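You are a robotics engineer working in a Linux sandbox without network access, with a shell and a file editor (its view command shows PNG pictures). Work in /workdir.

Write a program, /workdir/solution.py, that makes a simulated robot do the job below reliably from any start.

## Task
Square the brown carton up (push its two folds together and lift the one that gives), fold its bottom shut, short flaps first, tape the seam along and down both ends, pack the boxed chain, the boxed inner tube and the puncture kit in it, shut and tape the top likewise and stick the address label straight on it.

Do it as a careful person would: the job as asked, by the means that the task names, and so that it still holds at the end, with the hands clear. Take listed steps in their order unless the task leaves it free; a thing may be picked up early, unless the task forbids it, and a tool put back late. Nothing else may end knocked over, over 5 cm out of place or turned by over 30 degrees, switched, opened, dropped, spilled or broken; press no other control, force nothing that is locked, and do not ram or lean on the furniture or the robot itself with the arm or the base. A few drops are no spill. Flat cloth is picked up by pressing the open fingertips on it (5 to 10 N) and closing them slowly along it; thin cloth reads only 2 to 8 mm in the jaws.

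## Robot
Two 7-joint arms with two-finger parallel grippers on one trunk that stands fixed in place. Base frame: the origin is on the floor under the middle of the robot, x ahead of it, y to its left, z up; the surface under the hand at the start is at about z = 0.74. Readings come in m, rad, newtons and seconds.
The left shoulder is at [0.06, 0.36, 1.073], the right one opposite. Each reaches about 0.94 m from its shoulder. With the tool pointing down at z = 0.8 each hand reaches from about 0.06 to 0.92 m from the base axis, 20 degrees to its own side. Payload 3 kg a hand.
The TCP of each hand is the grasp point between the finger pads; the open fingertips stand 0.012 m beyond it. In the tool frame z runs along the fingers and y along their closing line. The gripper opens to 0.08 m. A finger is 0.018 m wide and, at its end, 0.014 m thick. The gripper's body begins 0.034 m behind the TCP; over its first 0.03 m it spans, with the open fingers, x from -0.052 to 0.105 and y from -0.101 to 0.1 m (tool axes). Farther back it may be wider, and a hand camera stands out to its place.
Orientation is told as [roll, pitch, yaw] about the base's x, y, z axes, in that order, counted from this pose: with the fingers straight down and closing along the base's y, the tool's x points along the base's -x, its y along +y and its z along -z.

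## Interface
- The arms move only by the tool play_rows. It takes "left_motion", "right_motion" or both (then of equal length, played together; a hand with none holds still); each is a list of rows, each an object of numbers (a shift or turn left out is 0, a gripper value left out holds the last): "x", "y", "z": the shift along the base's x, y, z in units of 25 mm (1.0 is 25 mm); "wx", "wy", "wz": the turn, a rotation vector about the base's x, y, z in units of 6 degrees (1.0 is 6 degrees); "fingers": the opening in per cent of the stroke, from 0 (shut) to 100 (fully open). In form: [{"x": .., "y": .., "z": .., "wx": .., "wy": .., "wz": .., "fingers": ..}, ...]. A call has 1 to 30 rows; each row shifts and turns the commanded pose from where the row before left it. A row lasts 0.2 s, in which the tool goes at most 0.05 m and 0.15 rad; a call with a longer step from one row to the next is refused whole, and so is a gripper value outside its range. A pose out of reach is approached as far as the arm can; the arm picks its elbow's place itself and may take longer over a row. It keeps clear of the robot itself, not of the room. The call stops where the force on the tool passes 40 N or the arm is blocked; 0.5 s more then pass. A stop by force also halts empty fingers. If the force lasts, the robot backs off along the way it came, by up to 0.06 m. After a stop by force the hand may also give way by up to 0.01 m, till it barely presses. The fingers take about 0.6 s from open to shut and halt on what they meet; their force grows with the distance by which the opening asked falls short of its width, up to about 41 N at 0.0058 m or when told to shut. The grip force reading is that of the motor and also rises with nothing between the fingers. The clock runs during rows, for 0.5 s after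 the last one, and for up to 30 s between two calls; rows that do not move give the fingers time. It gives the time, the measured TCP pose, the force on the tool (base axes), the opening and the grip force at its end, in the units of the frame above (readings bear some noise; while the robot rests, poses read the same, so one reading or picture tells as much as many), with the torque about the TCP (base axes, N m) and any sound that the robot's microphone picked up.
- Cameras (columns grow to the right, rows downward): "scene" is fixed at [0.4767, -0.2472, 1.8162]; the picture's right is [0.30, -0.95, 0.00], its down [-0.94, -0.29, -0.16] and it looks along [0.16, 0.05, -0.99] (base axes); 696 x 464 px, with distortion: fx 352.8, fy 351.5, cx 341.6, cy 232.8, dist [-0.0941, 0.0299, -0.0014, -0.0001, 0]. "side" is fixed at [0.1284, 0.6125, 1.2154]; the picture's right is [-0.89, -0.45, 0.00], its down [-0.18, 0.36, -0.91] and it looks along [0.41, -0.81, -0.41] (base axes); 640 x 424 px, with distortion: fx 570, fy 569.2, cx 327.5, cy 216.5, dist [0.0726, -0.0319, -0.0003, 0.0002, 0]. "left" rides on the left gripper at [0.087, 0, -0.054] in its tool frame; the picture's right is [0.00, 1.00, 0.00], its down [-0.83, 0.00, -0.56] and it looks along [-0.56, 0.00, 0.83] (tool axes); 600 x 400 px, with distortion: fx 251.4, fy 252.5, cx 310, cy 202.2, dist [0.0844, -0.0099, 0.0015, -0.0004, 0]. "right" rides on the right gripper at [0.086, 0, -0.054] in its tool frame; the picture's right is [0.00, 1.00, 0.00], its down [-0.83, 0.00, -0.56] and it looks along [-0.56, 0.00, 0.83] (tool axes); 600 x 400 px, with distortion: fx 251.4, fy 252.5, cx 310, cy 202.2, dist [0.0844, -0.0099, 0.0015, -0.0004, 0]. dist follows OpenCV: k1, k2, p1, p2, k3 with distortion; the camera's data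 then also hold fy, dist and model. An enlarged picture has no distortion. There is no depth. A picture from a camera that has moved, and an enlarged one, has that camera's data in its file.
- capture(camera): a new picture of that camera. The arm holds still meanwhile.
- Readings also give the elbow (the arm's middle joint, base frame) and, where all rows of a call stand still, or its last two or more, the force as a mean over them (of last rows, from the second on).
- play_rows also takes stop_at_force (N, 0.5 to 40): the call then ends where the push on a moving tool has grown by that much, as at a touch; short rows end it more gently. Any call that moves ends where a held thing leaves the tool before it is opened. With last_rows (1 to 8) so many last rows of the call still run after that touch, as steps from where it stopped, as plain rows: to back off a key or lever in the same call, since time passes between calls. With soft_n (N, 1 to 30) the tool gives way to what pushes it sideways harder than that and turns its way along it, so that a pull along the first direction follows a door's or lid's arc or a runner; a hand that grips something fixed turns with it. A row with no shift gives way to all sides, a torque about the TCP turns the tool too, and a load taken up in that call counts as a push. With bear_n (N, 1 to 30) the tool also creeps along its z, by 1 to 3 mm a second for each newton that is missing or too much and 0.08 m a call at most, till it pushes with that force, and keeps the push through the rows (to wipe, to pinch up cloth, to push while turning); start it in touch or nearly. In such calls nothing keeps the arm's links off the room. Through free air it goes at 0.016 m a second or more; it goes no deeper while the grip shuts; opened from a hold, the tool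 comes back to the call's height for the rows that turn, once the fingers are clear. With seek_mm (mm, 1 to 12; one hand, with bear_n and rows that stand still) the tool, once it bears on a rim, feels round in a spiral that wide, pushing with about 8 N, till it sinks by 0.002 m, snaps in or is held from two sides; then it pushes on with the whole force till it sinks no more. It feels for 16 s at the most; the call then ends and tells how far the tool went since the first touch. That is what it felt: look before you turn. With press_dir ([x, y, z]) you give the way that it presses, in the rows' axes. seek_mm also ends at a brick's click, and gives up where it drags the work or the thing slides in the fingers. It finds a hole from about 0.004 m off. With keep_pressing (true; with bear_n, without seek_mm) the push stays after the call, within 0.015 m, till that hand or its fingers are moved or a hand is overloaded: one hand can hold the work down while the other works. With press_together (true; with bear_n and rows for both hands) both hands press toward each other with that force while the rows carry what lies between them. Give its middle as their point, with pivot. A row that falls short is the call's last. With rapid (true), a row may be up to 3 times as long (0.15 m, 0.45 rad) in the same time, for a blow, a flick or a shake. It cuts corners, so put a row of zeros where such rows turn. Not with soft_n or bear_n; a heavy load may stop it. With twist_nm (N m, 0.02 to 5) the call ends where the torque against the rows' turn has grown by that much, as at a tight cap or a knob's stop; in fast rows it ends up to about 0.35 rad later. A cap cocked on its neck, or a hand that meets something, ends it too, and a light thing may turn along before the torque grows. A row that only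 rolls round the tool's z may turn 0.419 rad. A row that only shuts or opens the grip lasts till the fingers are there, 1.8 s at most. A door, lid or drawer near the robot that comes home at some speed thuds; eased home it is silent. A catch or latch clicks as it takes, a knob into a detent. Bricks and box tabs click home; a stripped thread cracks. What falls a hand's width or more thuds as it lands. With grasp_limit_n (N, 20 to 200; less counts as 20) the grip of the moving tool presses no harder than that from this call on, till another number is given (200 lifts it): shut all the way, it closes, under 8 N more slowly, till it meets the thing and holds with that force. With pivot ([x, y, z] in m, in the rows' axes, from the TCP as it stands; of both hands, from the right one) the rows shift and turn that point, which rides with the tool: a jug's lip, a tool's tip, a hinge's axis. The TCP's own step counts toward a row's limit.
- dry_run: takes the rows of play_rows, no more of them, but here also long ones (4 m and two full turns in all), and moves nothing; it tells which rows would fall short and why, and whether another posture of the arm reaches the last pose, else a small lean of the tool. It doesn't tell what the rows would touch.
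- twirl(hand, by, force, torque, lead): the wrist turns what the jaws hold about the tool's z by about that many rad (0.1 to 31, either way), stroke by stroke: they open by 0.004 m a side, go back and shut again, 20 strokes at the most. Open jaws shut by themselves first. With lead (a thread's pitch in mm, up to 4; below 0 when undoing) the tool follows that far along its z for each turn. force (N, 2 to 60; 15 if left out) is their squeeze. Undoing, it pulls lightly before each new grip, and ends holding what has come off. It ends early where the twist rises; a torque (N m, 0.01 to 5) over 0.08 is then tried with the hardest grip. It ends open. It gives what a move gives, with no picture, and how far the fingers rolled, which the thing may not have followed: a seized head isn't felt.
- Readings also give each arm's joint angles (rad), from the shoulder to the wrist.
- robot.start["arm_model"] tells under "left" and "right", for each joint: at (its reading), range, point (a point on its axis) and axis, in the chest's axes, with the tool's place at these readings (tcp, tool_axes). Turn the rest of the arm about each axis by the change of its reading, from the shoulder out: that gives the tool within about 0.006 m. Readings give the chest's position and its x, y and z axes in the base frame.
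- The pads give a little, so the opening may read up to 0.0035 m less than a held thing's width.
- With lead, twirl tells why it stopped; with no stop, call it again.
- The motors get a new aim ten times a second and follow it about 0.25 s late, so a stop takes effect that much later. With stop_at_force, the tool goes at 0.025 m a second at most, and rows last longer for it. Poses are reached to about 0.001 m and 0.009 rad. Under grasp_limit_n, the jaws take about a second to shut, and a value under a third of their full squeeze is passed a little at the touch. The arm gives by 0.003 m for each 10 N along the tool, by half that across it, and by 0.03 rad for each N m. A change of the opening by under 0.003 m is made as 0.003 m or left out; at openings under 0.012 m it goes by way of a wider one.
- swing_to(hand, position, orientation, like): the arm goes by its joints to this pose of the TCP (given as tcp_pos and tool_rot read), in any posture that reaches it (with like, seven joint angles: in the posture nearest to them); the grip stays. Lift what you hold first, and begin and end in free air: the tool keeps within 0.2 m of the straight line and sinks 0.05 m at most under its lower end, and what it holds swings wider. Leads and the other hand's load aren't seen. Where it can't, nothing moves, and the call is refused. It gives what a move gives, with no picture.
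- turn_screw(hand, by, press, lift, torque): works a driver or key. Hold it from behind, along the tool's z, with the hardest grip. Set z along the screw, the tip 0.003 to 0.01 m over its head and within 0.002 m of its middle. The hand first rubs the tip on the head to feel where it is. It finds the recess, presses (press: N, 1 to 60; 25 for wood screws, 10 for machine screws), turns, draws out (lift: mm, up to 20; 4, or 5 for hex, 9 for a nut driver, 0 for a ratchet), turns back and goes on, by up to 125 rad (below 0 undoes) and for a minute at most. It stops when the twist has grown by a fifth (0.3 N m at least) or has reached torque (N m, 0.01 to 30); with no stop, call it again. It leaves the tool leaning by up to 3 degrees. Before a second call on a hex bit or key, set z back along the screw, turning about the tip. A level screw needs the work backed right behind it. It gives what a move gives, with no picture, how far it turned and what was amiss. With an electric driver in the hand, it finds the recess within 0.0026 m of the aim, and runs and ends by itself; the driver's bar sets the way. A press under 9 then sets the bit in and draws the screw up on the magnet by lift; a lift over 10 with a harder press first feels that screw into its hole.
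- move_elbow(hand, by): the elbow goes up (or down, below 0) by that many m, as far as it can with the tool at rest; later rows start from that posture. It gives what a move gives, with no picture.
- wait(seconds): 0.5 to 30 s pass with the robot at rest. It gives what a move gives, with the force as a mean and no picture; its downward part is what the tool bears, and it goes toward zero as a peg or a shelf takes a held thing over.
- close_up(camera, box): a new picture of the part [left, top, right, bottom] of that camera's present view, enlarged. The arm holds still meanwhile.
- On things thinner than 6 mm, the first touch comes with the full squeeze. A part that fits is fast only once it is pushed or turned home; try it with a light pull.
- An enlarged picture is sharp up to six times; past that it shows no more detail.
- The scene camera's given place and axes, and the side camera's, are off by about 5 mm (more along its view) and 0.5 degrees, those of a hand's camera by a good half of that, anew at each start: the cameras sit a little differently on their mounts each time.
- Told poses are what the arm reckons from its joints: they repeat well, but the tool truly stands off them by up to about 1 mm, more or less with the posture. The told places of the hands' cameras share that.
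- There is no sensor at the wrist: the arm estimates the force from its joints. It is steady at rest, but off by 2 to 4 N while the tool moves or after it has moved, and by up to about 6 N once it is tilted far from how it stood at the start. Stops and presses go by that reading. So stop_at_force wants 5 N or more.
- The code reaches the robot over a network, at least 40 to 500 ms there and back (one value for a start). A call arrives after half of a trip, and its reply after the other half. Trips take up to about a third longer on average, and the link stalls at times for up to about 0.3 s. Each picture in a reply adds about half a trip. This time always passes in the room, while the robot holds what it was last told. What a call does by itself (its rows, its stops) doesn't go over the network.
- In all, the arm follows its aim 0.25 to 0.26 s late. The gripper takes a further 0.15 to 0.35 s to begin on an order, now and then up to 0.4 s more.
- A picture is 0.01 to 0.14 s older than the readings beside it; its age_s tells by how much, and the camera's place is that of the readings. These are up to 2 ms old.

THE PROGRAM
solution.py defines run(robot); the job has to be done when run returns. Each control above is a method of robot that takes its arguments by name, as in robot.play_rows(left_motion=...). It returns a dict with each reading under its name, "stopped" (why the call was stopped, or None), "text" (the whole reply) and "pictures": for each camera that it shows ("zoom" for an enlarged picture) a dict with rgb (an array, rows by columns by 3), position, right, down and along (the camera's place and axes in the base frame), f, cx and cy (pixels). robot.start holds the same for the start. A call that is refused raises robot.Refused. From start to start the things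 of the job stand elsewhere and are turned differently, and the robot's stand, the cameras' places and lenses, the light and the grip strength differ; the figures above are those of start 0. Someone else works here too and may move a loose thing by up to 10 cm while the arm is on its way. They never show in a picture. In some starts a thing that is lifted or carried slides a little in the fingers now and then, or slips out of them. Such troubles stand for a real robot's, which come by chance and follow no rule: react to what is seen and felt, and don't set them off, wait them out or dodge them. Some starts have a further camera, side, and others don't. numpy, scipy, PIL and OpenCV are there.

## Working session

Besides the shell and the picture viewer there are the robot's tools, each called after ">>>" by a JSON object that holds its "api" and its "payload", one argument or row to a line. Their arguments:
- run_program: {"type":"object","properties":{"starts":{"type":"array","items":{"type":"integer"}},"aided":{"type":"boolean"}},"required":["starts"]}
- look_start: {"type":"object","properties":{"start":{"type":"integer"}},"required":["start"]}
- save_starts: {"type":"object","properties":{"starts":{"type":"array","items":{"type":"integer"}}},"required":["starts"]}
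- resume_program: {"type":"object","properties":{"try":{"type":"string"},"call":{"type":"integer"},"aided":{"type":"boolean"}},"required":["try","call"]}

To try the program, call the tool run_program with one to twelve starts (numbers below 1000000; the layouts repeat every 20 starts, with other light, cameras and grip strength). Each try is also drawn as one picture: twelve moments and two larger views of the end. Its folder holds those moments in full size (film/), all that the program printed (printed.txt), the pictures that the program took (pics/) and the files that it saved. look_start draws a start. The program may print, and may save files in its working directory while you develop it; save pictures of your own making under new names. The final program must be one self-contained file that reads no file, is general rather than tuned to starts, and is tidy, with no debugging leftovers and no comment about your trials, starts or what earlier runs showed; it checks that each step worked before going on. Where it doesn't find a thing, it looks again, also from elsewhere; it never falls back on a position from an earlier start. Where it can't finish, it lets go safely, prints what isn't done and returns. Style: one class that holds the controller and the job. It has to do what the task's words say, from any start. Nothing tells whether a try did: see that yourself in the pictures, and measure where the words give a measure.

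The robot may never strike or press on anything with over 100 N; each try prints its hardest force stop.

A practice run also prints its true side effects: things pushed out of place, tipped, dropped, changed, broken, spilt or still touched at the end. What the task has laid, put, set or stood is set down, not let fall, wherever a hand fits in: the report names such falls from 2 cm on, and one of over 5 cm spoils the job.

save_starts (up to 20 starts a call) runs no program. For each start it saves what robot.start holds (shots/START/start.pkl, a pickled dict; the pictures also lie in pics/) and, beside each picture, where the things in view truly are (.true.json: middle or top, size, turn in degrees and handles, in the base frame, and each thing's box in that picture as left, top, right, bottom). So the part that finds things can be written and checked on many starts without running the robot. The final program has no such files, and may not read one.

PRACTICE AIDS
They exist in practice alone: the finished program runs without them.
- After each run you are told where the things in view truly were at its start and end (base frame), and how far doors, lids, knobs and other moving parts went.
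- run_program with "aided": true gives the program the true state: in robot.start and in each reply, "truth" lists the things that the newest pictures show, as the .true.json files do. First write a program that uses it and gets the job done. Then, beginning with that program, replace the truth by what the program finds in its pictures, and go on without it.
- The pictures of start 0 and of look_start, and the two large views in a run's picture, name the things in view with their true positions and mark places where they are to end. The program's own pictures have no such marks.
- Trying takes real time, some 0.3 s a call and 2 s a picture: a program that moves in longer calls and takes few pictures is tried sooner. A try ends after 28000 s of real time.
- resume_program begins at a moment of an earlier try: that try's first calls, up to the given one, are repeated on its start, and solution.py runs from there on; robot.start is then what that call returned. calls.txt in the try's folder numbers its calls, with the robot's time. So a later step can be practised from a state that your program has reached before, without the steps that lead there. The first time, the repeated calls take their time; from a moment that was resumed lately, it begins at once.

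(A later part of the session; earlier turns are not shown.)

>>> {"api": "run_program", "payload": {
  "starts": [0,7,5,10],
  "aided": true
}}

```text
start 0: the program ran to its end; ended at 337 s after 127 calls; force stops 0; side effects: none; picture: runs/051_start0/film.png
truly, at the start (base frame, m): brown carton middle [0.511, -0.184, 0.742], turned -100.0 degrees; boxed chain middle [0.505, 0.109, 0.757], turned -4.0 degrees; brown carton inside top [0.472, -0.177, 0.819], turned -100.0 degrees; boxed inner tube middle [0.51, 0.189, 0.766], turned -4.0 degrees; puncture kit middle [0.499, 0.03, 0.756], turned -4.0 degrees; address label middle [0.719, -0.411, 0.815], turned -76.0 degrees; brown carton back bottom flap middle [0.402, -0.316, 0.751], turned to 0.0 degrees (shut 90.0, open 0.0); brown carton right bottom flap middle [0.399, -0.352, 0.744], turned to -0.0 degrees (shut 90.0, open 0.0); brown carton back wall middle [0.484, -0.331, 0.751], turned to 178.0 degrees (shut 90.0, open 0.0); folded orange t-shirt middle [0.76, 0.207, 0.771], turned -89.0 degrees; brown carton back top flap middle [0.567, -0.346, 0.751], turned to 0.0 degrees (shut 90.0, open 0.0); folded orange t-shirt middle [0.768, 0.212, 0.75], turned -91.0 degrees; order tray middle [0.505, 0.109, 0.747], turned -94.0 degrees; brown carton front bottom flap middle [0.429, -0.169, 0.742], turned to 0.0 degrees (shut 90.0, open 0.0); brown carton left bottom flap middle [0.439, -0.135, 0.749], turned to 0.0 degrees (shut 90.0, open 0.0); brown carton left wall middle [0.517, -0.149, 0.749], turned to 2.0 degrees (shut 90.0, open 0.0)
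truly, at the end (base frame, m): brown carton middle [0.576, -0.048, 0.861], turned -173.0 degrees; boxed chain middle [0.505, 0.109, 0.757], turned -4.0 degrees; brown carton inside top [0.586, -0.124, 0.901], turned -173.0 degrees; boxed inner tube middle [0.51, 0.189, 0.766], turned -4.0 degrees; puncture kit middle [0.499, 0.03, 0.756], turned -4.0 degrees; address label middle [0.719, -0.411, 0.815], turned -76.0 degrees; brown carton left bottom flap middle [0.655, -0.113, 0.903], turned to 90.0 degrees (shut 90.0, open 0.0); brown carton right bottom flap middle [0.51, -0.135, 0.903], turned to 91.0 degrees (shut 90.0, open 0.0); brown carton back bottom flap middle [0.584, -0.163, 0.907], turned to 90.2 degrees (shut 90.0, open 0.0); brown carton front bottom flap middle [0.581, -0.085, 0.907], turned to 90.3 degrees (shut 90.0, open 0.0); brown carton back wall middle [0.589, -0.201, 0.861], turned to 92.6 degrees (shut 90.0, open 0.0); brown carton right wall middle [0.471, -0.138, 0.861], turned to 87.4 degrees (shut 90.0, open 0.0); brown carton left wall middle [0.693, -0.11, 0.861], turned to 87.4 degrees (shut 90.0, open 0.0); brown carton right top flap middle [0.471, -0.138, 0.782], turned to -0.0 degrees (shut 90.0, open 0.0); brown carton left top flap middle [0.693, -0.11, 0.782], turned to 0.0 degrees (shut 90.0, open 0.0); brown carton back top flap middle [0.589, -0.2, 0.778], turned to 1.2 degrees (shut 90.0, open 0.0)
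truly, parts that move: brown carton back bottom flap turns from 90 (shut) to 0 (open) degrees: 0 at the start, -1.9 to 90.3 on the way, 90.2 at the end; brown carton right bottom flap turns from 90 (shut) to 0 (open) degrees: -0 at the start, -0 to 150.8 on the way, 91 at the end; brown carton back wall turns from 90 (shut) to 0 (open) degrees: 178 at the start, 45 to 178 on the way, 92.6 at the end; brown carton back top flap turns from 90 (shut) to 0 (open) degrees: 0 at the start, 0 to 1.7 on the way, 1.2 at the end; brown carton front bottom flap turns from 90 (shut) to 0 (open) degrees: 0 at the start, 0 to 90.3 on the way, 90.3 at the end; brown carton left bottom flap turns from 90 (shut) to 0 (open) degrees: 0 at the start, 0 to 148.7 on the way, 90 at the end; brown carton left wall turns from 90 (shut) to 0 (open) degrees: 2 at the start, 2 to 135 on the way, 87.4 at the end; brown carton front top flap turns from 90 (shut) to 0 (open) degrees: 0 at the start, -0.1 to 0.9 on the way, 0.7 at the end

start 7: the program ran to its end; ended at 375 s after 143 calls; force stops 0; side effects: none; picture: runs/051_start7/film.png
truly, at the start (base frame, m): brown carton middle [0.705, -0.182, 0.742], turned -96.0 degrees; boxed chain middle [0.637, 0.103, 0.757], turned 2.0 degrees; brown carton inside top [0.665, -0.178, 0.818], turned -96.0 degrees; boxed inner tube middle [0.634, 0.183, 0.766], turned 2.0 degrees; puncture kit middle [0.639, 0.023, 0.756], turned 2.0 degrees; address label middle [0.856, -0.407, 0.815], turned -91.0 degrees; order tray middle [0.637, 0.103, 0.747], turned -88.0 degrees; brown carton back bottom flap middle [0.606, -0.322, 0.751], turned to 0.0 degrees (shut 90.0, open 0.0); brown carton right bottom flap middle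 [0.606, -0.358, 0.744], turned to -0.0 degrees (shut 90.0, open 0.0); brown carton front bottom flap middle [0.621, -0.173, 0.742], turned to 0.0 degrees (shut 90.0, open 0.0); brown carton left bottom flap middle [0.629, -0.139, 0.748], turned to 0.0 degrees (shut 90.0, open 0.0); brown carton back wall middle [0.689, -0.331, 0.751], turned to 178.0 degrees (shut 90.0, open 0.0); brown carton left wall middle [0.708, -0.147, 0.748], turned to 2.0 degrees (shut 90.0, open 0.0); brown carton back top flap middle [0.773, -0.34, 0.751], turned to 0.0 degrees (shut 90.0, open 0.0); brown carton front top flap middle [0.788, -0.191, 0.742], turned to 0.0 degrees (shut 90.0, open 0.0); brown carton left top flap middle [0.788, -0.155, 0.748], turned to 0.0 degrees (shut 90.0, open 0.0)
truly, at the end (base frame, m): brown carton middle [0.649, -0.102, 0.861], turned -180.0 degrees; boxed chain middle [0.637, 0.103, 0.757], turned 2.0 degrees; brown carton inside top [0.649, -0.179, 0.901], turned -180.0 degrees; boxed inner tube middle [0.634, 0.183, 0.766], turned 2.0 degrees; puncture kit middle [0.639, 0.023, 0.756], turned 2.0 degrees; address label middle [0.856, -0.407, 0.815], turned -91.0 degrees; brown carton right bottom flap middle [0.572, -0.181, 0.902], turned to 91.5 degrees (shut 90.0, open 0.0); brown carton left bottom flap middle [0.72, -0.177, 0.903], turned to 90.5 degrees (shut 90.0, open 0.0); brown carton front bottom flap middle [0.649, -0.14, 0.907], turned to 90.3 degrees (shut 90.0, open 0.0); brown carton back bottom flap middle [0.643, -0.217, 0.907], turned to 90.3 degrees (shut 90.0, open 0.0); brown carton right wall middle [0.534, -0.179, 0.861], turned to 87.4 degrees (shut 90.0, open 0.0); brown carton left wall middle [0.758, -0.178, 0.861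], turned to 87.4 degrees (shut 90.0, open 0.0); brown carton back wall middle [0.643, -0.255, 0.861], turned to 92.6 degrees (shut 90.0, open 0.0); brown carton right top flap middle [0.534, -0.179, 0.782], turned to 0.0 degrees (shut 90.0, open 0.0); brown carton left top flap middle [0.758, -0.178, 0.782], turned to 0.0 degrees (shut 90.0, open 0.0); brown carton front top flap middle [0.649, -0.102, 0.778], turned to 0.7 degrees (shut 90.0, open 0.0)
truly, parts that move: brown carton back bottom flap turns from 90 (shut) to 0 (open) degrees: 0 at the start, -1.9 to 90.4 on the way, 90.3 at the end; brown carton right bottom flap turns from 90 (shut) to 0 (open) degrees: -0 at the start, -0 to 151.7 on the way, 91.5 at the end; brown carton front bottom flap turns from 90 (shut) to 0 (open) degrees: 0 at the start, 0 to 90.3 on the way, 90.3 at the end; brown carton left bottom flap turns from 90 (shut) to 0 (open) degrees: 0 at the start, 0 to 150.2 on the way, 90.5 at the end; brown carton back wall turns from 90 (shut) to 0 (open) degrees: 178 at the start, 45 to 178 on the way, 92.6 at the end; brown carton left wall turns from 90 (shut) to 0 (open) degrees: 2 at the start, 2 to 135 on the way, 87.4 at the end; brown carton back top flap turns from 90 (shut) to 0 (open) degrees: 0 at the start, -0.1 to 1.2 on the way, 0.9 at the end; brown carton front top flap turns from 90 (shut) to 0 (open) degrees: 0 at the start, 0 to 0.7 on the way, 0.7 at the end

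start 5: the program ran to its end; ended at 313 s after 127 calls; force stops 0; side effects: none; picture: runs/051_start5/film.png
truly, at the start (base frame, m): brown carton middle [0.452, -0.154, 0.742], turned -108.0 degrees; boxed chain middle [0.447, 0.174, 0.757], turned 6.0 degrees; brown carton inside top [0.414, -0.142, 0.818], turned -108.0 degrees; boxed inner tube middle [0.439, 0.253, 0.766], turned 6.0 degrees; puncture kit middle [0.455, 0.094, 0.756], turned 6.0 degrees; address label middle [0.68, -0.368, 0.815], turned -79.0 degrees; brown carton back wall middle [0.406, -0.297, 0.751], turned to 178.0 degrees (shut 90.0, open 0.0); brown carton back top flap middle [0.486, -0.323, 0.751], turned to 0.0 degrees (shut 90.0, open 0.0); brown carton back bottom flap middle [0.326, -0.272, 0.751], turned to 0.0 degrees (shut 90.0, open 0.0); brown carton right bottom flap middle [0.319, -0.306, 0.744], turned to -0.0 degrees (shut 90.0, open 0.0); brown carton front top flap middle [0.532, -0.18, 0.742], turned to 0.0 degrees (shut 90.0, open 0.0); brown carton left wall middle [0.462, -0.121, 0.748], turned to 2.0 degrees (shut 90.0, open 0.0); brown carton front bottom flap middle [0.372, -0.129, 0.742], turned to 0.0 degrees (shut 90.0, open 0.0); brown carton left top flap middle [0.539, -0.145, 0.748], turned to 0.0 degrees (shut 90.0, open 0.0); folded orange t-shirt middle [0.71, 0.257, 0.771], turned -89.0 degrees; brown carton left bottom flap middle [0.386, -0.097, 0.748], turned to 0.0 degrees (shut 90.0, open 0.0)
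truly, at the end (base frame, m): brown carton middle [0.542, 0.023, 0.861], turned -169.0 degrees; boxed chain middle [0.447, 0.174, 0.757], turned 6.0 degrees; brown carton inside top [0.557, -0.053, 0.901], turned -169.0 degrees; boxed inner tube middle [0.439, 0.253, 0.766], turned 6.0 degrees; puncture kit middle [0.455, 0.094, 0.756], turned 6.0 degrees; address label middle [0.68, -0.368, 0.815], turned -79.0 degrees; brown carton front bottom flap middle [0.549, -0.015, 0.907], turned to 90.3 degrees (shut 90.0, open 0.0); brown carton back bottom flap middle [0.558, -0.092, 0.907], turned to 90.3 degrees (shut 90.0, open 0.0); brown carton right bottom flap middle [0.482, -0.069, 0.902], turned to 91.9 degrees (shut 90.0, open 0.0); brown carton left bottom flap middle [0.626, -0.038, 0.903], turned to 90.3 degrees (shut 90.0, open 0.0); brown carton back wall middle [0.565, -0.129, 0.861], turned to 92.6 degrees (shut 90.0, open 0.0); brown carton right wall middle [0.444, -0.075, 0.861], turned to 87.4 degrees (shut 90.0, open 0.0); brown carton left wall middle [0.663, -0.032, 0.861], turned to 87.4 degrees (shut 90.0, open 0.0); brown carton front top flap middle [0.542, 0.022, 0.778], turned to 0.8 degrees (shut 90.0, open 0.0); brown carton right top flap middle [0.444, -0.075, 0.782], turned to -0.0 degrees (shut 90.0, open 0.0); brown carton left top flap middle [0.663, -0.032, 0.782], turned to 0.0 degrees (shut 90.0, open 0.0)
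truly, parts that move: brown carton back wall turns from 90 (shut) to 0 (open) degrees: 178 at the start, 45 to 178 on the way, 92.6 at the end; brown carton back top flap turns from 90 (shut) to 0 (open) degrees: 0 at the start, 0 to 1.3 on the way, 1.1 at the end; brown carton back bottom flap turns from 90 (shut) to 0 (open) degrees: 0 at the start, -1.9 to 90.4 on the way, 90.3 at the end; brown carton right bottom flap turns from 90 (shut) to 0 (open) degrees: -0 at the start, -0 to 152.6 on the way, 91.9 at the end; brown carton front top flap turns from 90 (shut) to 0 (open) degrees: 0 at the start, -0.2 to 0.9 on the way, 0.8 at the end; brown carton left wall turns from 90 (shut) to 0 (open) degrees: 2 at the start, 2 to 135 on the way, 87.4 at the end; brown carton front bottom flap turns from 90 (shut) to 0 (open) degrees: 0 at the start, 0 to 90.3 on the way, 90.3 at the end; brown carton left top flap turns from 90 (shut) to 0 (open) degrees: 0 at the start, 0 to 0 on the way, 0 at the end

start 10: the program ran to its end; ended at 364 s after 140 calls; force stops 0; side effects: none; picture: runs/051_start10/film.png
truly, at the start (base frame, m): brown carton middle [0.633, -0.061, 0.742], turned -70.0 degrees; boxed chain middle [0.592, 0.245, 0.757], turned 1.0 degrees; brown carton inside top [0.596, -0.074, 0.819], turned -70.0 degrees; boxed inner tube middle [0.591, 0.325, 0.766], turned 1.0 degrees; puncture kit middle [0.594, 0.165, 0.756], turned 1.0 degrees; address label middle [0.797, -0.349, 0.815], turned -97.0 degrees; order tray middle [0.592, 0.245, 0.747], turned -89.0 degrees; brown carton back bottom flap middle [0.605, -0.23, 0.751], turned to 0.3 degrees (shut 90.0, open 0.0); brown carton right bottom flap middle [0.621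, -0.262, 0.744], turned to -0.0 degrees (shut 90.0, open 0.0); brown carton back wall middle [0.684, -0.202, 0.751], turned to 178.0 degrees (shut 90.0, open 0.0); brown carton front bottom flap middle [0.554, -0.089, 0.742], turned to 0.0 degrees (shut 90.0, open 0.0); brown carton right wall middle [0.696, -0.235, 0.744], turned to 2.0 degrees (shut 90.0, open 0.0); brown carton left bottom flap middle [0.546, -0.055, 0.749], turned to 0.0 degrees (shut 90.0, open 0.0); red tape gun middle [0.602, -0.485, 0.769], turned -102.0 degrees; brown carton left wall middle [0.621, -0.028, 0.749], turned to 2.0 degrees (shut 90.0, open 0.0); brown carton back top flap middle [0.763, -0.173, 0.751], turned to 0.0 degrees (shut 90.0, open 0.0)
truly, at the end (base frame, m): brown carton middle [0.624, 0.03, 0.861], turned 176.0 degrees; boxed chain middle [0.592, 0.245, 0.757], turned 1.0 degrees; boxed inner tube middle [0.591, 0.325, 0.766], turned 1.0 degrees; puncture kit middle [0.594, 0.165, 0.756], turned 1.0 degrees; address label middle [0.797, -0.349, 0.815], turned -97.0 degrees; brown carton back bottom flap middle [0.62, -0.095, 0.932], turned to 49.3 degrees (shut 90.0, open 0.0); brown carton front bottom flap middle [0.621, 0.0, 0.93], turned to 53.2 degrees (shut 90.0, open 0.0); brown carton left bottom flap middle [0.694, -0.054, 0.904], turned to 89.6 degrees (shut 90.0, open 0.0); brown carton right bottom flap middle [0.547, -0.04, 0.903], turned to 90.6 degrees (shut 90.0, open 0.0); brown carton left wall middle [0.732, -0.055, 0.861], turned to 92.3 degrees (shut 90.0, open 0.0); brown carton right wall middle [0.509, -0.038, 0.861], turned to 92.3 degrees (shut 90.0, open 0.0); brown carton back wall middle [0.618, -0.124, 0.861], turned to 87.7 degrees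 (shut 90.0, open 0.0); brown carton left top flap middle [0.732, -0.055, 0.782], turned to 0.0 degrees (shut 90.0, open 0.0); brown carton right top flap middle [0.509, -0.038, 0.782], turned to -0.0 degrees (shut 90.0, open 0.0); brown carton back top flap middle [0.618, -0.123, 0.778], turned to 1.0 degrees (shut 90.0, open 0.0); brown carton front top flap middle [0.624, 0.03, 0.778], turned to 0.1 degrees (shut 90.0, open 0.0)
truly, parts that move: brown carton back bottom flap turns from 90 (shut) to 0 (open) degrees: 0.3 at the start, -1.8 to 89.3 on the way, 49.3 at the end; brown carton right bottom flap turns from 90 (shut) to 0 (open) degrees: -0 at the start, -0 to 150.5 on the way, 90.6 at the end; brown carton back wall turns from 90 (shut) to 0 (open) degrees: 178 at the start, 45 to 178 on the way, 87.7 at the end; brown carton front bottom flap turns from 90 (shut) to 0 (open) degrees: 0 at the start, 0 to 90.3 on the way, 53.2 at the end; brown carton right wall turns from 90 (shut) to 0 (open) degrees: 2 at the start, 2 to 135 on the way, 92.3 at the end; brown carton left bottom flap turns from 90 (shut) to 0 (open) degrees: 0 at the start, 0 to 148.4 on the way, 89.6 at the end; brown carton left wall turns from 90 (shut) to 0 (open) degrees: 2 at the start, 2 to 135 on the way, 92.3 at the end; brown carton back top flap turns from 90 (shut) to 0 (open) degrees: 0 at the start, 0 to 1 on the way, 1 at the end
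```

```bash
cd /workdir && cat lg.sh && ./lg.sh 051 220 | tail -150
```

```text
#!/bin/bash
# lg.sh run : brief logs
for d in /workdir/runs/$1*; do echo "== $(basename $d)"; grep -v '^   room\|^   swing\|^   plan\|^   rec.*err\|^   see' $d/log.txt | cat - <(grep 'BAD' $d/log.txt) | awk '/^\[/{s=$1; next} {print s,$0}' | sed 's/  */ /g' | cut -c1-${2:-210}; done
== 051_start0
[1] SLIDE 26 tape gun [-38.1 17.1 -3. 22. ] -> [-39.1 17.2 -2.6 42. ] yaw -88.0 tilt 0
[5] lag [ 5.5 -0.9 0.6] [1.8, -0.8, -1.8]
[5] lag [ 1.4 -0.3 2.9] [-0.5, -2.0, 5.1]
[5] text call 109 tape: heard: snap 
[5] SLIDE 116 tape gun [-39.6 17.6 -1. 22. ] -> [-39.9 17.2 -1.8 42. ] yaw -88.0 tilt 0
[5] tape False seam 0.50 [0.03 0. 0. 0.46 0.46 0.4 ]
[5] FAIL Failure('the tape does not cover the seam and both ends') ['f:1588', 'tape:1327']
[5] END call 127 t334 real 536
[5] see[44] lying r0.018 (0.497,-0.268,-10.0) [ 0 0 0 0 -9] q0.30 dguess [ 6 12 0] | err [ 0.8 8.5 -0. ] true [nan nan nan nan -2.] BAD 2s
[5] see[86] inverted r0.018 (0.580,-0.124,6.3) [92 92 36 36 -2] q0.29 dguess [-1 -3 0] | err [-1. 0.7 0.3] true [91. 90. 52. 52. -2.] BAD 4s
== 051_start10
[1] SLIDE 26 tape gun [-40.7 17.2 -1.1 22.1] -> [-40.1 17.1 -3. 42. ] yaw -102.0 tilt 0
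[5] SLIDE 112 tape gun [-39. 17. 0.5 22.1] -> [-36.6 17.8 8.7 22.1] yaw 84.0 tilt 107
[5] lag [ 5.2 -1. 0. ] [0.4, -3.2, -5.0]
[5] lag [-0.4 -0.8 1.1] [-2.8, -1.7, -4.4]
[5] SLIDE 121 tape gun [-36.6 17.8 8.7 22.1] -> [-39.1 18.5 0.8 22.4] yaw 0.0 tilt 93
[5] SLIDE 129 tape gun [-39.1 18.5 0.8 22.4] -> [-38. 17. 11.2 22.1] yaw -102.0 tilt 18
[5] SLIDE 130 tape gun [-38. 17. 11.2 22.1] -> [-39.9 16.3 5.9 22.1] yaw -102.0 tilt 9
[5] SLIDE 132 tape gun [-39.9 16.3 5.9 22.1] -> [-40.3 17.1 -0.5 22.1] yaw -102.0 tilt 0
[5] SLIDE 133 tape gun [-40.3 17.1 -0.5 22.1] -> [-40.4 17. -0.4 42. ] yaw -102.0 tilt 0
[5] tape False seam 0.03 [0.01 0.02 0.01 0.02 0.02 0.02]
[5] FAIL Failure('the tape does not cover the seam and both ends') ['f:1588', 'tape:1327']
[5] END call 140 t362 real 579
[5] see[53] lying r0.018 (0.569,-0.143,-3.7) [ 0 0 0 0 -9] q0.28 dguess [ 7 15 -1] | err [ 1. 10. 0.3] true [nan nan nan nan -2.] BAD 3s
[5] see[139] inverted r0.018 (0.628,-0.046,-4.7) [90 90 90 90 -2] q0.19 dguess [16 0 2] | err [ 7. 0.9 -0.7] true [91. 90. 49. 53. 2.] BAD 2s
== 051_start5
[1] SLIDE 26 tape gun [-38.7 17.2 0.1 22. ] -> [-38.8 17.3 0.1 42. ] yaw -86.0 tilt 0
[5] lag [ 3.4 -0.3 0.3] [3.1, 0.5, -3.8]
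[5] lag [-0.7 -0.2 4.3] [0.6, -0.6, 5.8]
[5] text call 111 tape: heard: snap 
[5] SLIDE 118 tape gun [-41.5 17.6 -1.9 22. ] -> [-41.6 17.1 -1.5 41.9] yaw -87.0 tilt 0
[5] tape False seam 0.55 [0.04 0.01 0.03 0.03 0.03 0.01]
[5] FAIL Failure('the tape does not cover the seam and both ends') ['f:1588', 'tape:1327']
[5] END call 127 t311 real 495
== 051_start7
[1] SLIDE 26 tape gun [-40.8 17. -0.3 22. ] -> [-41.5 17. -0.3 41.8] yaw -79.0 tilt 0
[5] lag [ 5.8 -0.7 -0.3] [4.8, -0.6, -6.0]
[5] lag [1.2 0.3 3.9] [2.4, -1.3, 0.8]
[5] text call 125 tape: heard: snap 
[5] SLIDE 132 tape gun [-40.2 16.9 -2.3 22. ] -> [-40.9 17.1 -1.5 41.8] yaw -79.0 tilt 0
[5] tape False seam 0.44 [0.01 0. 0. 0.23 0.01 0. ]
[5] FAIL Failure('the tape does not cover the seam and both ends') ['f:1588', 'tape:1327']
[5] END call 143 t372 real 589
```

```bash
cd /workdir && wc -l src/* && cat src/e_job.py
```

```text
  290 src/a_head.py
  204 src/a_paths.py
  127 src/b_arm.py
  241 src/c_see.py
  127 src/d_plan.py
  494 src/e_job.py
  114 src/z_dev.py
 1597 total
    # ------------------------------------------------------------------- looking

    def photos(self, hands=SIDE):
        return [self.develop(hand, self.call("capture", camera=hand)["pictures"][hand]) for hand in hands]

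    def watch(self, turn=0):
        """Pictures of the carton from its two sides."""
        target = origin(self.place) + Z * CEILING[self.stance] / 2.2
        self.travel(both(lambda s: lookout(target, 25 + turn + 90 * s)), slack=0.1)
        return self.photos()

    def match_carton(self, views, stance, guess, angles, free, reach):
        """Fit the carton's place and the free ones of its angles; gives place, angles and quality."""
        def quality(index, value):
            trial = np.where(np.arange(5) == index, value, angles)
            return self.score(views, shape(carton_boxes(stance, trial)), place[None], 0.001, others)[0]

        others, angles = self.obstacles(), angles.copy()
        place, best = self.fit(views, shape(carton_boxes(stance, angles)), guess, reach, 5 + 170 * reach, others)
        for spans in ((45, 45, 45, 45, 24), (6, 6, 6, 6, 3))[:2 * bool(free)]:
            for index in free:
                values = angles[index] + np.linspace(-1, 1, 7 + spans[index] // 3) * spans[index]
                angles[index] = max(values, key=lambda v: quality(index, v) - 0.0002 * abs(v - angles[index]))
            place, best = self.fit(views, shape(carton_boxes(stance, angles)), place, 0.005, 2, others)
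        return place, angles, best

    def find_carton(self, *free, stances=(), turns=(0, -35, 30)):
        """Measure the carton. free are the angles that may have changed; stances, how else it may stand."""
        for turn in turns:
            views = self.watch(turn)
            for reach in (0.018, 0.13):
                fits = {stance: self.match_carton(views, stance, self.place + (0, 0, spin), self.angles, free, reach)
                        for stance, spin in ((self.stance, 0), *stances)}
                stance = max(fits, key=lambda s: fits[s][2])
                if fits[stance][2] > CARTON_FIT:
                    self.stance, (self.place, self.angles, _) = stance, fits[stance]
                    return views
        raise Failure("the carton is not to be seen")

    def locate(self, name, hand):
        """Find a thing from where the hand is, or else from elsewhere; tells whether it has moved."""
        before = self.things[name]
        for bearing in (None, 180, 180 + 70 * -SIDE[hand]):
            if bearing is not None:
                self.travel({hand: lookout(origin(before), bearing, 0.12, 0.34)}, slack=0.1)
            place = self.recognise(name, self.photos([hand]), before)
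            if place is not None:
                self.things[name] = place
                return bearing is not None or np.linalg.norm((place - before) * vec(1, 1, 0.002)) > 0.015
        raise Failure(f"the {name} is not to be seen")

    def survey(self, attempt):
        """Look over the table, check the cameras against each other and find all the things."""
        def viewpoint(x, y, z, yaw, tilt):
            def pose(s):
                axes = down(-s * yaw) @ rot(Y, tilt)
                return vec(x - 0.04 * attempt, s * (y + 0.04 * attempt) - 0.13, z) - axes @ CAMERA, axes, STROKE
            return both(pose)

        views = []
        for spot in ((0.60, 0.29, 1.15, 0, 34), (0.64, 0.36, 1.10, 80, 34), (0.73, 0.29, 1.12, 150, 15), (0.56, 0.36, 1.05, 90, 0)):
            self.travel(viewpoint(*spot), slack=0.1)
            views += self.photos()
        if not self.calibrate(views):
            raise Failure("the pictures have too little in common")
        self.read_table(views)
        self.things = {}
        for name in (KIT, TUBE, CHAIN, TRAY_NAME, GUN, LABEL_NAME, FLAT):
            goods = [self.things[n] for n in GOODS if n in self.things]
            hint = vec(self.edge + 0.2, {GUN: -0.5, LABEL_NAME: -0.3, FLAT: -0.15}.get(name, 0.2), -90 * (name == GUN))
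            place = self.recognise(name, views, np.mean(goods, 0) if goods and name in (*GOODS, TRAY_NAME) else hint)
            if place is None:
                raise Failure(f"the {name} is not to be seen")
            self.things[name] = place
        self.place, self.gun_home = self.things.pop(FLAT), self.things[GUN]

    # ----------------------------------------------------------- moving the carton

    def bring(self, goal, hands, **options):
        """Move hands that have hold of the carton so that it comes to another place."""
        hold = {hand: (*seen_from(self.place, self.aim[hand]), None) for hand in hands}
        path = [key_at(place, hold) for place in np.linspace(self.place, goal, 7)]
        self.move(path[:1] * 3 * ("bear_n" in options) + path[1:], **options)
        self.place = vec(*goal)

    def drag(self, goal):
        """Slide the flat carton under the fingertips; where only one hand reaches it, without turning it."""
        key, aside = dragging(0.115), {}
        if self.joint_margin([key], BESIDE, self.place[None])[0] < 0.05:
            hand = "left" if self.place[1] > 0 else "right"
            key, aside, goal = {hand: dragging(0)[hand]}, parked(other(hand)), vec(*goal[:2], self.place[2])
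        self.travel(key_at(self.place, raised(key, 0.018)) | aside)
        self.move([key], self.place, 0.006)
        self.bring(goal, key, speed=0.008, turn=0.04, bear_n=7)

    def pinch_and_carry(self, goal, key):
        """Carry the open carton by its upright flaps."""
        self.travel(key_at(self.place, raised(key, 0.045)) | ({} if "left" in key else parked("left")))
        self.gently([key], self.place)
        self.grip(key, 0)
        if any(abs(self.gap(hand) - BOARD) > 0.003 for hand in key):
            raise Failure("a flap was missed")
        self.step({hand: Z * 0.008 for hand in key})
        self.bring(goal, key, speed=0.015)
        self.step({hand: Z * -0.0075 for hand in key}, speed=0.004)
        self.grip(key, 0.04)

    def squeeze(self, path):
        """Close both hands on the carton and make sure that they bear on it."""
        before = self.force("left") - self.force("right")
        self.move(path, self.place, 0.005)
        if (self.force("left") - self.force("right") - before) @ rot(Z, self.place[2]) @ Y < 6:
            raise Failure("the hands found no hold on the carton")

    def clamp_and_carry(self, goal):
        """Carry the carton between the fingertips of both hands."""
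        def key(spare, lift=0.0):
            return clamping(Z * (HINGE[self.stance] - 0.03 + lift), (WIDTH + BOARD) / 2 + spare, 35, -10)

        self.travel(key(0.02), self.place)
        self.squeeze([key(-0.005)])
        self.move([key(-0.005, 0.01)], self.place, 0.006)
        self.bring(goal, SIDE, speed=0.015, turn=0.06)
        self.move([key(-0.005), key(0.025)], self.place, 0.005)

    def carry(self, goal):
        """Take the carton elsewhere in the way that its state allows, and look where it has come to be."""
        if self.stance == FLAT:
            self.drag(goal)
            return self.find_flat()
        if self.stance == "upright" and max(self.angles[:2]) < 20:
            self.pinch_and_carry(goal, pinching_ends(0.04))
        elif self.stance == "inverted" and max(self.angles[2:4]) < 20:
            side = 1 if self.place[2] < -50 else -1
            self.pinch_and_carry(goal - (0, 0, 180 * (side > 0)),
                                 {"right": (vec(0, side * WIDTH / 2, 0.228), down(90 + 90 * side), 0.04)})
            self.place[2] = wrap(self.place[2], 0, 180)
        else:
            self.clamp_and_carry(goal)
        self.find_carton()

    def make_room(self, *jobs):
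        """Move the carton if its place does not suit the next piece of work; gives the best way to do that work."""
        for _ in range(4):
            rating = self.rate(jobs[0], self.place[None])[0] if abs(self.place[2]) < 50 else -9
            if rating > 0.15:
                break
            goal = self.best_place(jobs)
            if self.rate(jobs[0], goal[None])[0] < rating + 0.2:
                break
            self.carry(goal)
        if self.rate(jobs[0], self.place[None])[0] < -0.4:
            raise Failure("there is no room to work")
        return self.best_way(jobs[0])

    def best_way(self, job):
        return max(job, key=lambda way: self.rate(job[way], self.place[None])[0]) if isinstance(job, dict) else None

    def tumble(self, paths, stance, shift=0.0, spin=0.0):
        """Turn the carton by a quarter between both hands."""
        approach, squeeze, turn, land, release = paths
        before = self.stance
        self.travel(approach[0], self.place)
        self.move(approach[1:], self.place)
        self.squeeze(squeeze)
        self.move(turn, self.place, 0.015, 0.08)
        self.move(land, self.place, 0.004)
        self.move(release, self.place, 0.008)
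        self.place, self.stance = shifted(self.place, shift, 0, spin), stance
        if stance == "upright":
            self.angles = np.zeros(5)
        self.find_carton(4)

    # ------------------------------------------------------------------- the job

    def find_flat(self):
        for height in (0.15, 0.26):
            self.travel(raised(at_folds(0.15, -0.15), height), self.place, slack=0.1)
            place = self.recognise(FLAT, self.photos(), self.place)
            if place is not None:
                self.place = place
                return
        raise Failure("the flat carton is not to be seen")

    def square_up(self, attempt):
        """Push the two folds together, lift the one that gives, and bend the walls past square."""
        fold = FOLDS / 2
        if distance(spread(self.place[None], SHAPES[FLAT].points), [placed(self.things[GUN], b) for b in SOLIDS[GUN]]).min() < 0.04:
            self.take_gun(0.012)
            self.put_down("right", self.gun_home - (0, 0.06, 0))
        self.find_flat()
        self.make_room(self.squaring_ways())
        beside = at_folds(fold + 0.007, -fold - 0.007)
        self.travel(raised(beside, 0.025), self.place)
        self.gently([beside], self.place)
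        self.move([at_folds(fold - 0.001, -fold - 0.007)], self.place, 0.004)
        if not self.move([{"right": at_folds(0, 0.015 - fold)["right"]}], self.place, 0.002, stop_at_force=8):
            raise Failure("the folds were not between the hands")
        left, right = ((p + axes @ vec(-0.009, 0, 0.012))[1] for p, axes in (seen_from(self.place, self.pose(hand)) for hand in SIDE))
        start, bend, ease = squaring(left, left - right)
        self.move(start + bend, self.place, 0.01, 0.06)
        self.pause(4)
        self.move(ease, self.place, 0.01, 0.06)
        self.place, self.stance, self.angles = shifted(self.place, 0, left - fold - 0.025), "lying", vec(0, 0, 0, 0, -9)
        self.find_carton(4)
        if abs(self.angles[4]) > 25:
            raise Failure("the carton did not stay open")

    def stand_up(self, attempt):
        swing, skew = self.best_way(self.standing_ways()), self.angles[4]
        self.angles[4] = -2
        self.tumble(standing_up(swing, skew), "inverted", spin=-90)

    def fold_short_flaps(self, attempt):
        """Bend the short flaps well in, so that they stay near the level."""
        bottom = self.stance == "inverted"
        if not bottom:
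            self.make_room(*self.closing_jobs())
        yaws = (90, 90) if self.place[2] < -50 else (-90, 90)
        arc = [(0, 0.05), (15, 0.05), (30, 0.05), (45, 0.04), (60, 0.04), (75, 0.032), (90, 0.032), (105, 0.032), (120, 0.032),
               (135, 0.036)] + [(144, 0.039), (153, 0.04)] * bottom
        self.travel(short_fold(self.stance, 0, 0.1, 0.012, yaws), self.place)
        self.move([short_fold(self.stance, 0, 0.05, 0.012, yaws)] + [short_fold(self.stance, a, r, 0, yaws) for a, r in arc], self.place)
        self.pause(9)
        self.move([short_fold(self.stance, a, 0.03, 0.005, yaws) for a in range(arc[-1][0] - 15, 59, -15)], self.place)
        self.angles[:2] = 92 if bottom else 80
        self.find_carton(0, 1)
        if min(self.angles[:2]) < (83 if bottom else 65):
            raise Failure("the short flaps did not stay in")

    def set_long_flaps(self, arc):
        """Press the long flaps shut, so that they stay half way."""
        self.move([long_fold(self.stance, a, r) for a, r in arc], self.place)
        self.pause(9)
        self.move([long_fold(self.stance, a, 0.05, 0.005) for a in (75, 60, 45, 30)], self.place)
        self.angles[:4] = (92, 92, 51, 51) if self.stance == "inverted" else (88, 88, 37, 37)
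        self.find_carton(2, 3)
        if min(self.angles[2:4]) < 27:
            raise Failure("the long flaps did not stay in")

    def fold_long_bottom_flaps(self, attempt):
        self.make_room(self.taping_job("inverted"), self.turning_job())
        self.travel(long_fold("inverted", 0, 0.11, 0.02), self.place)
        self.move([long_fold("inverted", 0, 0.055, 0.015)], self.place)
        self.set_long_flaps([(0, 0.055), (15, 0.055), (30, 0.052), (45, 0.052), (60, 0.05), (75, 0.05), (85, 0.05), (92, 0.05)])

    def fold_long_top_flaps(self, attempt):
        """The right hand holds the short flaps down till the left long flap lies over them."""
        def hold(height):
            return {"right": holding(0, -0.05, height, flank(-1, 18))}

        self.make_room(*self.closing_jobs())
        left, right = scooping("left"), scooping("right")
        self.travel(left[0] | hold(0.17), self.place)
        self.move([left[1] | hold(0.12), left[2] | hold(0.089)] + left[3:], self.place)
        self.move([hold(0.16)] + right[:2], self.place, 0.025)
        self.move(right[2:], self.place)
        self.set_long_flaps([(75, 0.05), (85, 0.05), (93, 0.05)])

    def take(self, name, key, width, limit, lift=0.04):
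        """Shut a hand that hovers over a thing on it, and lift it clear."""
        (hand, (position, axes, _)), = key.items()
        self.move([raised(key, 0.035)], self.things[name], 0.025)
        self.gently([key], self.things[name])
        self.grip([hand], 0, limit)
        if abs(self.gap(hand) - width + 0.001) > 0.005:
            raise Failure(f"the {name} was missed")
        self.load[hand] = name, (position, axes)
        self.step({hand: Z * lift})

    def take_gun(self, lift):
        grasp = {"right": (GUN_GRIP, down(0), 0.05)}
        for _ in range(4):
            self.travel(raised(grasp, 0.14), self.things[GUN])
            if not self.locate(GUN, "right"):
                return self.take(GUN, grasp, 0.023, 200, lift)
        raise Failure("the tape gun does not stay in its place")

    def put_down(self, hand, place):
        """Set down what a hand holds."""
        name, (position, axes) = self.load[hand]
        key, self.things[name] = {hand: (position, axes, None)}, place
        if np.linalg.norm(self.pose(hand)[0] - placed(place, key[hand])[0]) > 0.11:
            self.travel(raised(key, 0.03), place, speed=0.035)
        self.move([raised(key, 0.012)], place)
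        self.move([raised(key, -0.006)], place, 0.004, stop_at_force=6)
        self.grip([hand], self.gap(hand) + 0.02)
        del self.load[hand]
        self.step({hand: Z * 0.06}, speed=0.025)

    def roller_lag(self):
        """How far the gun's roller stays behind where it was sent, along the carton's axes."""
        there, sent = (p + axes @ down(0).T @ (GUN_ROLLER - GUN_GRIP) for p, axes in (self.pose("right"), self.aim["right"]))
        return (there - sent) @ rot(Z, self.place[2])

    def tape(self, attempt):
        """Run the tape up the far end, along the seam and down the near end, while the left hand holds the flaps."""
        def hold(height, opening):
            return {"left": holding(-0.06, 0, top + height, rot(Y, -30) @ down(0), opening)}

        def steady(y, height):
            return {"left": holding(0, y, top + height, flank(1, 40))}

        top, paths = HINGE[self.stance] + BOARD / 2, taping(self.stance)
        self.make_room(self.taping_job(self.stance), self.turning_job() if self.stance == "inverted" else self.labelling_job())
        self.travel(key_at(self.place, hold(0.08, STROKE)) | parked("right"))
        self.move([hold(0.03, STROKE), hold(-0.005, 0.062)], self.place, 0.008)
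        self.take_gun(0.04)
        self.travel(paths.far_end[0], self.place, top + 0.02, 0.035)
        self.move(paths.far_end[1:2], self.place, 0.02)
        place, cuts = self.place, self.cuts
        for _ in range(4):
            self.move(paths.far_end[2:], place, 0.005)
            lag = self.roller_lag()[0]
            place = shifted(place, max(lag, 0) - 0.005)
            if lag > 0.002:
                break
        else:
            raise Failure("the gun found no wall")
        self.move(paths.rise, place, 0.005)
        paths = taping(self.stance, np.clip(self.roller_lag()[2] - 0.003, -0.003, 0.01))
        self.move(paths.rise[-1:] + paths.first_half, place, 0.009)
        self.move([raised(hold(0, None), 0.03)], place, 0.01)
        position, axes, _ = hold(0.06, None)["left"]
        self.move([{"left": (position + vec(-0.03, 0.17, 0), axes, None)}, steady(0.17, 0.05), steady(0.06, 0.02)], place, 0.035, 0.14)
        self.move([steady(0.06, -0.004)], place, 0.006)
        self.move(paths.second_half, place, 0.012, 0.09)
        self.move(paths.descent, place, 0.005)
        parted, cuts = self.cuts > cuts, self.cuts
        for keys in (paths.cut[:3], paths.cut[3:4], paths.cut[4:]):
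            if self.cuts == cuts:
                self.move(keys, place, 0.006, 0.06)
        self.move(paths.away, place, 0.02)
        self.move([steady(0.06, 0.03), steady(0.2, 0.13)], place, 0.025)
        self.put_down("right", self.gun_home)
        self.angles[:4] = 90
        if not self.tape_is_whole(self.find_carton(turns=(25, 10, 40))):
            raise Failure("the tape does not cover the seam and both ends")

    def tape_is_whole(self, views):
        """Whether the middle of the top and of both ends differs in colour, all along, from the card beside it."""
        top, end = HINGE[self.stance] + BOARD / 2, (LENGTH + BOARD) / 2
        line = np.array([(x, 0, top) for x in np.linspace(-0.1, 0.1, 21)]
                        + [(s * end, 0, top - z) for s in (1, -1) for z in (0.018, 0.026, 0.034)])
        contrast = np.zeros(len(line))
        for view in views:
            points = spread(self.place[None], (line[:, None] + np.outer((-0.01, 0.01, -0.042, 0.042), Y)).reshape(-1, 3))[0]
            rgb, seen = self.sample(view, points.reshape(-1, 4, 3))
            seen &= ~hidden(points, view.eye, [placed(self.place, block((-0.113, 0.113), (-0.078, 0.078), (0, top - 0.001)))]).reshape(-1, 4)
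            warmth = np.log((rgb[..., 0] + 8.0) / (rgb[..., 2] + 8.0))
            contrast = np.maximum(contrast, abs(warmth[:, :2].mean(1) - warmth[:, 2:].mean(1)) * seen.all(1))
        self.contrast = contrast
        return contrast.min() > 0.15

    def turn_onto_end(self, attempt):
        self.make_room(self.turning_job())
        self.tumble(turning_over()[0], "on end")

    def turn_upright(self, attempt):
        self.tumble(turning_over()[1], "upright", 0.03)

    def closing_jobs(self):
        return self.shutting_job(), self.taping_job("upright"), self.labelling_job()

    def packing_jobs(self):
        return (*(self.packing_ways(name) for name in GOODS if name in self.things), *self.closing_jobs())

    def splay(self, attempt):
        """Bend the long top flaps outward, so that a hand fits into the carton."""
        self.make_room(self.splaying_job(), *self.packing_jobs())
        out, back = splaying()
        self.travel(out[0], self.place)
        self.move(out[1:], self.place)
        self.pause(9)
        self.move(back, self.place)
        self.angles[2:4] = -79
        self.find_carton(2, 3)
        if max(self.angles[2:4]) > -66:
            raise Failure("the long flaps did not stay out")

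    def pack(self, name, attempt):
        for tries in range(4):
            hand, yaw = self.make_room(*self.packing_jobs())
            grasp, goal = grasping(name, hand, yaw), lowering(name, hand)
            self.travel(key_at(self.things[name], raised(grasp, 0.15)) | parked(other(hand)))
            if not self.locate(name, hand):
                break
        else:
            raise Failure(f"the {name} does not stay in its place")
        self.take(name, grasp, GOODS[name][1], 25)
        self.travel(raised(goal, 0.08), self.place, speed=0.035)
        self.move([raised(goal, 0.025)], self.place, 0.015)
        self.move([goal], self.place, 0.005, stop_at_force=9)
        self.grip([hand], GOODS[name][1] + 0.009)
        del self.load[hand], self.things[name]
        self.step({hand: Z * 0.04}, speed=0.01)
        if name == KIT:
            self.push_kit_aside(hand)
        self.find_carton()

    def push_kit_aside(self, hand):
        """Open the fingers in the middle of the carton, which clears it for the other things."""
        key = {hand: (vec(0.001, 0, 0.033), lowering(CHAIN, hand)[hand][1], 0)}
        self.travel(raised(key, 0.03), self.place)
        self.gently([key], self.place)
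        for opening in (0.04, 0.055, 0.072, 0.05):
            self.grip([hand], opening)

    def stick_label(self, attempt):
        top, peel = HINGE["upright"] + BOARD / 2, peeling()
        self.make_room(self.labelling_job())
        self.travel({"right": lookout(origin(self.things[LABEL_NAME]) + Z * LABEL_HEIGHT, 200, 0.08, 0.22)} | parked("left"),
                    ceiling=0.13, slack=0.1)
        self.locate(LABEL_NAME, "right")
        self.swing("right", placed(self.things[LABEL_NAME], raised(peel[0], 0.16)["right"]), WITH_LABEL)
        self.move(peel[:1], self.things[LABEL_NAME], 0.025)
        self.move(peel[1:], self.things[LABEL_NAME], 0.006)
        self.grip(["right"], 0)
        self.move([{"right": (peel[-1]["right"][0] + shift, peel[-1]["right"][1], None)}
                   for shift in (Z * 0.02, vec(0.01, 0, 0.06), vec(0.01, 0, 0.13))], self.things[LABEL_NAME], 0.008)
        lay = laying(top)
        self.move(lay[:1], self.place, 0.025)
        self.move(lay[1:], self.place, 0.005)
        self.grip(["right"], 0.012)
        position, axes, _ = lay[-1]["right"]
        self.move([{"right": (position + shift, axes, None)} for shift in (vec(-0.015, 0, 0.001), vec(-0.04, 0, 0.003))], self.place, 0.005)
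        self.step({"right": Z * 0.17}, speed=0.03)
        self.swing("right", placed(self.place, (vec(0, -0.1, 0.28), down(60))), BESIDE)

    def press_label(self, attempt):
        top = HINGE["upright"] + BOARD / 2
        views = self.find_carton()
        label, quality = self.fit(views, shape(label_boxes(top)), shifted(self.place, -0.007, -0.036), 0.04, 15)
        if quality < 0.3:
            raise Failure("the label does not lie on the carton")
        dabs = [{"right": (vec(x, 0, top + z), down(0), 0.03)} for x in (0.04, 0, -0.04) for z in (0.022, 0.0095, 0.0095, 0.022)]
        self.travel(key_at(label, dabs[0]) | parked("left"), ceiling=0.13)
        self.move(dabs[1:], label, 0.006)
        self.travel(parked("right"))

    def let_go(self):
        """Put down what the hands hold and take them clear of the work."""
        for hand in SIDE:
            self.aim[hand] = self.pose(hand)
            if hand in self.load and self.gap(hand) > 0.01:
                self.put_down(hand, self.things[self.load[hand][0]])
            elif self.gap(hand) < 0.03:
                self.grip([hand], 0.03)
            self.load.pop(hand, None)
        self.step({hand: self.pose(hand)[1] @ vec(0.01, 0, -0.015) + Z * 0.01 for hand in SIDE})
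        self.travel(parked("left") | parked("right"), ceiling=CEILING["inverted"])

    def steps(self):
        return [("find the things", self.survey),
                ("square the carton up", self.square_up),
                ("stand it on its top", self.stand_up),
                ("fold the short bottom flaps", self.fold_short_flaps),
                ("fold the long bottom flaps", self.fold_long_bottom_flaps),
                ("tape the bottom", self.tape),
                ("turn it onto its end", self.turn_onto_end),
                ("turn it upright", self.turn_upright),
                ("open the top", self.splay),
                *((f"pack the {name}", functools.partial(self.pack, name)) for name in GOODS),
                ("fold the short top flaps", self.fold_short_flaps),
                ("fold the long top flaps", self.fold_long_top_flaps),
                ("tape the top", self.tape),
                ("put the label on", self.stick_label),
                ("press the label down", self.press_label)]

    def perform(self, step):
        """Do a step; after a failure, take the hands clear, look again and try anew."""
        for attempt in range(3):
            try:
                return step(attempt)
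            except (Failure, self.robot.Refused) as trouble:
                self.let_go()
                if attempt == 2:
                    raise
                if self.stance != FLAT:
                    self.find_carton(0, 1, 2, 3, 4)

    def run(self):
        steps = self.steps()
        for number, (_, step) in enumerate(steps):
            try:
                self.perform(step)
            except (Failure, self.robot.Refused) as trouble:
                print(f"Stopped, since {trouble}. Not done: " + "; ".join(what for what, _ in steps[number:]) + ".")
                return
        print("The carton is packed, taped and labelled.")


def run(robot):
    CartonPacker(robot).run()
```

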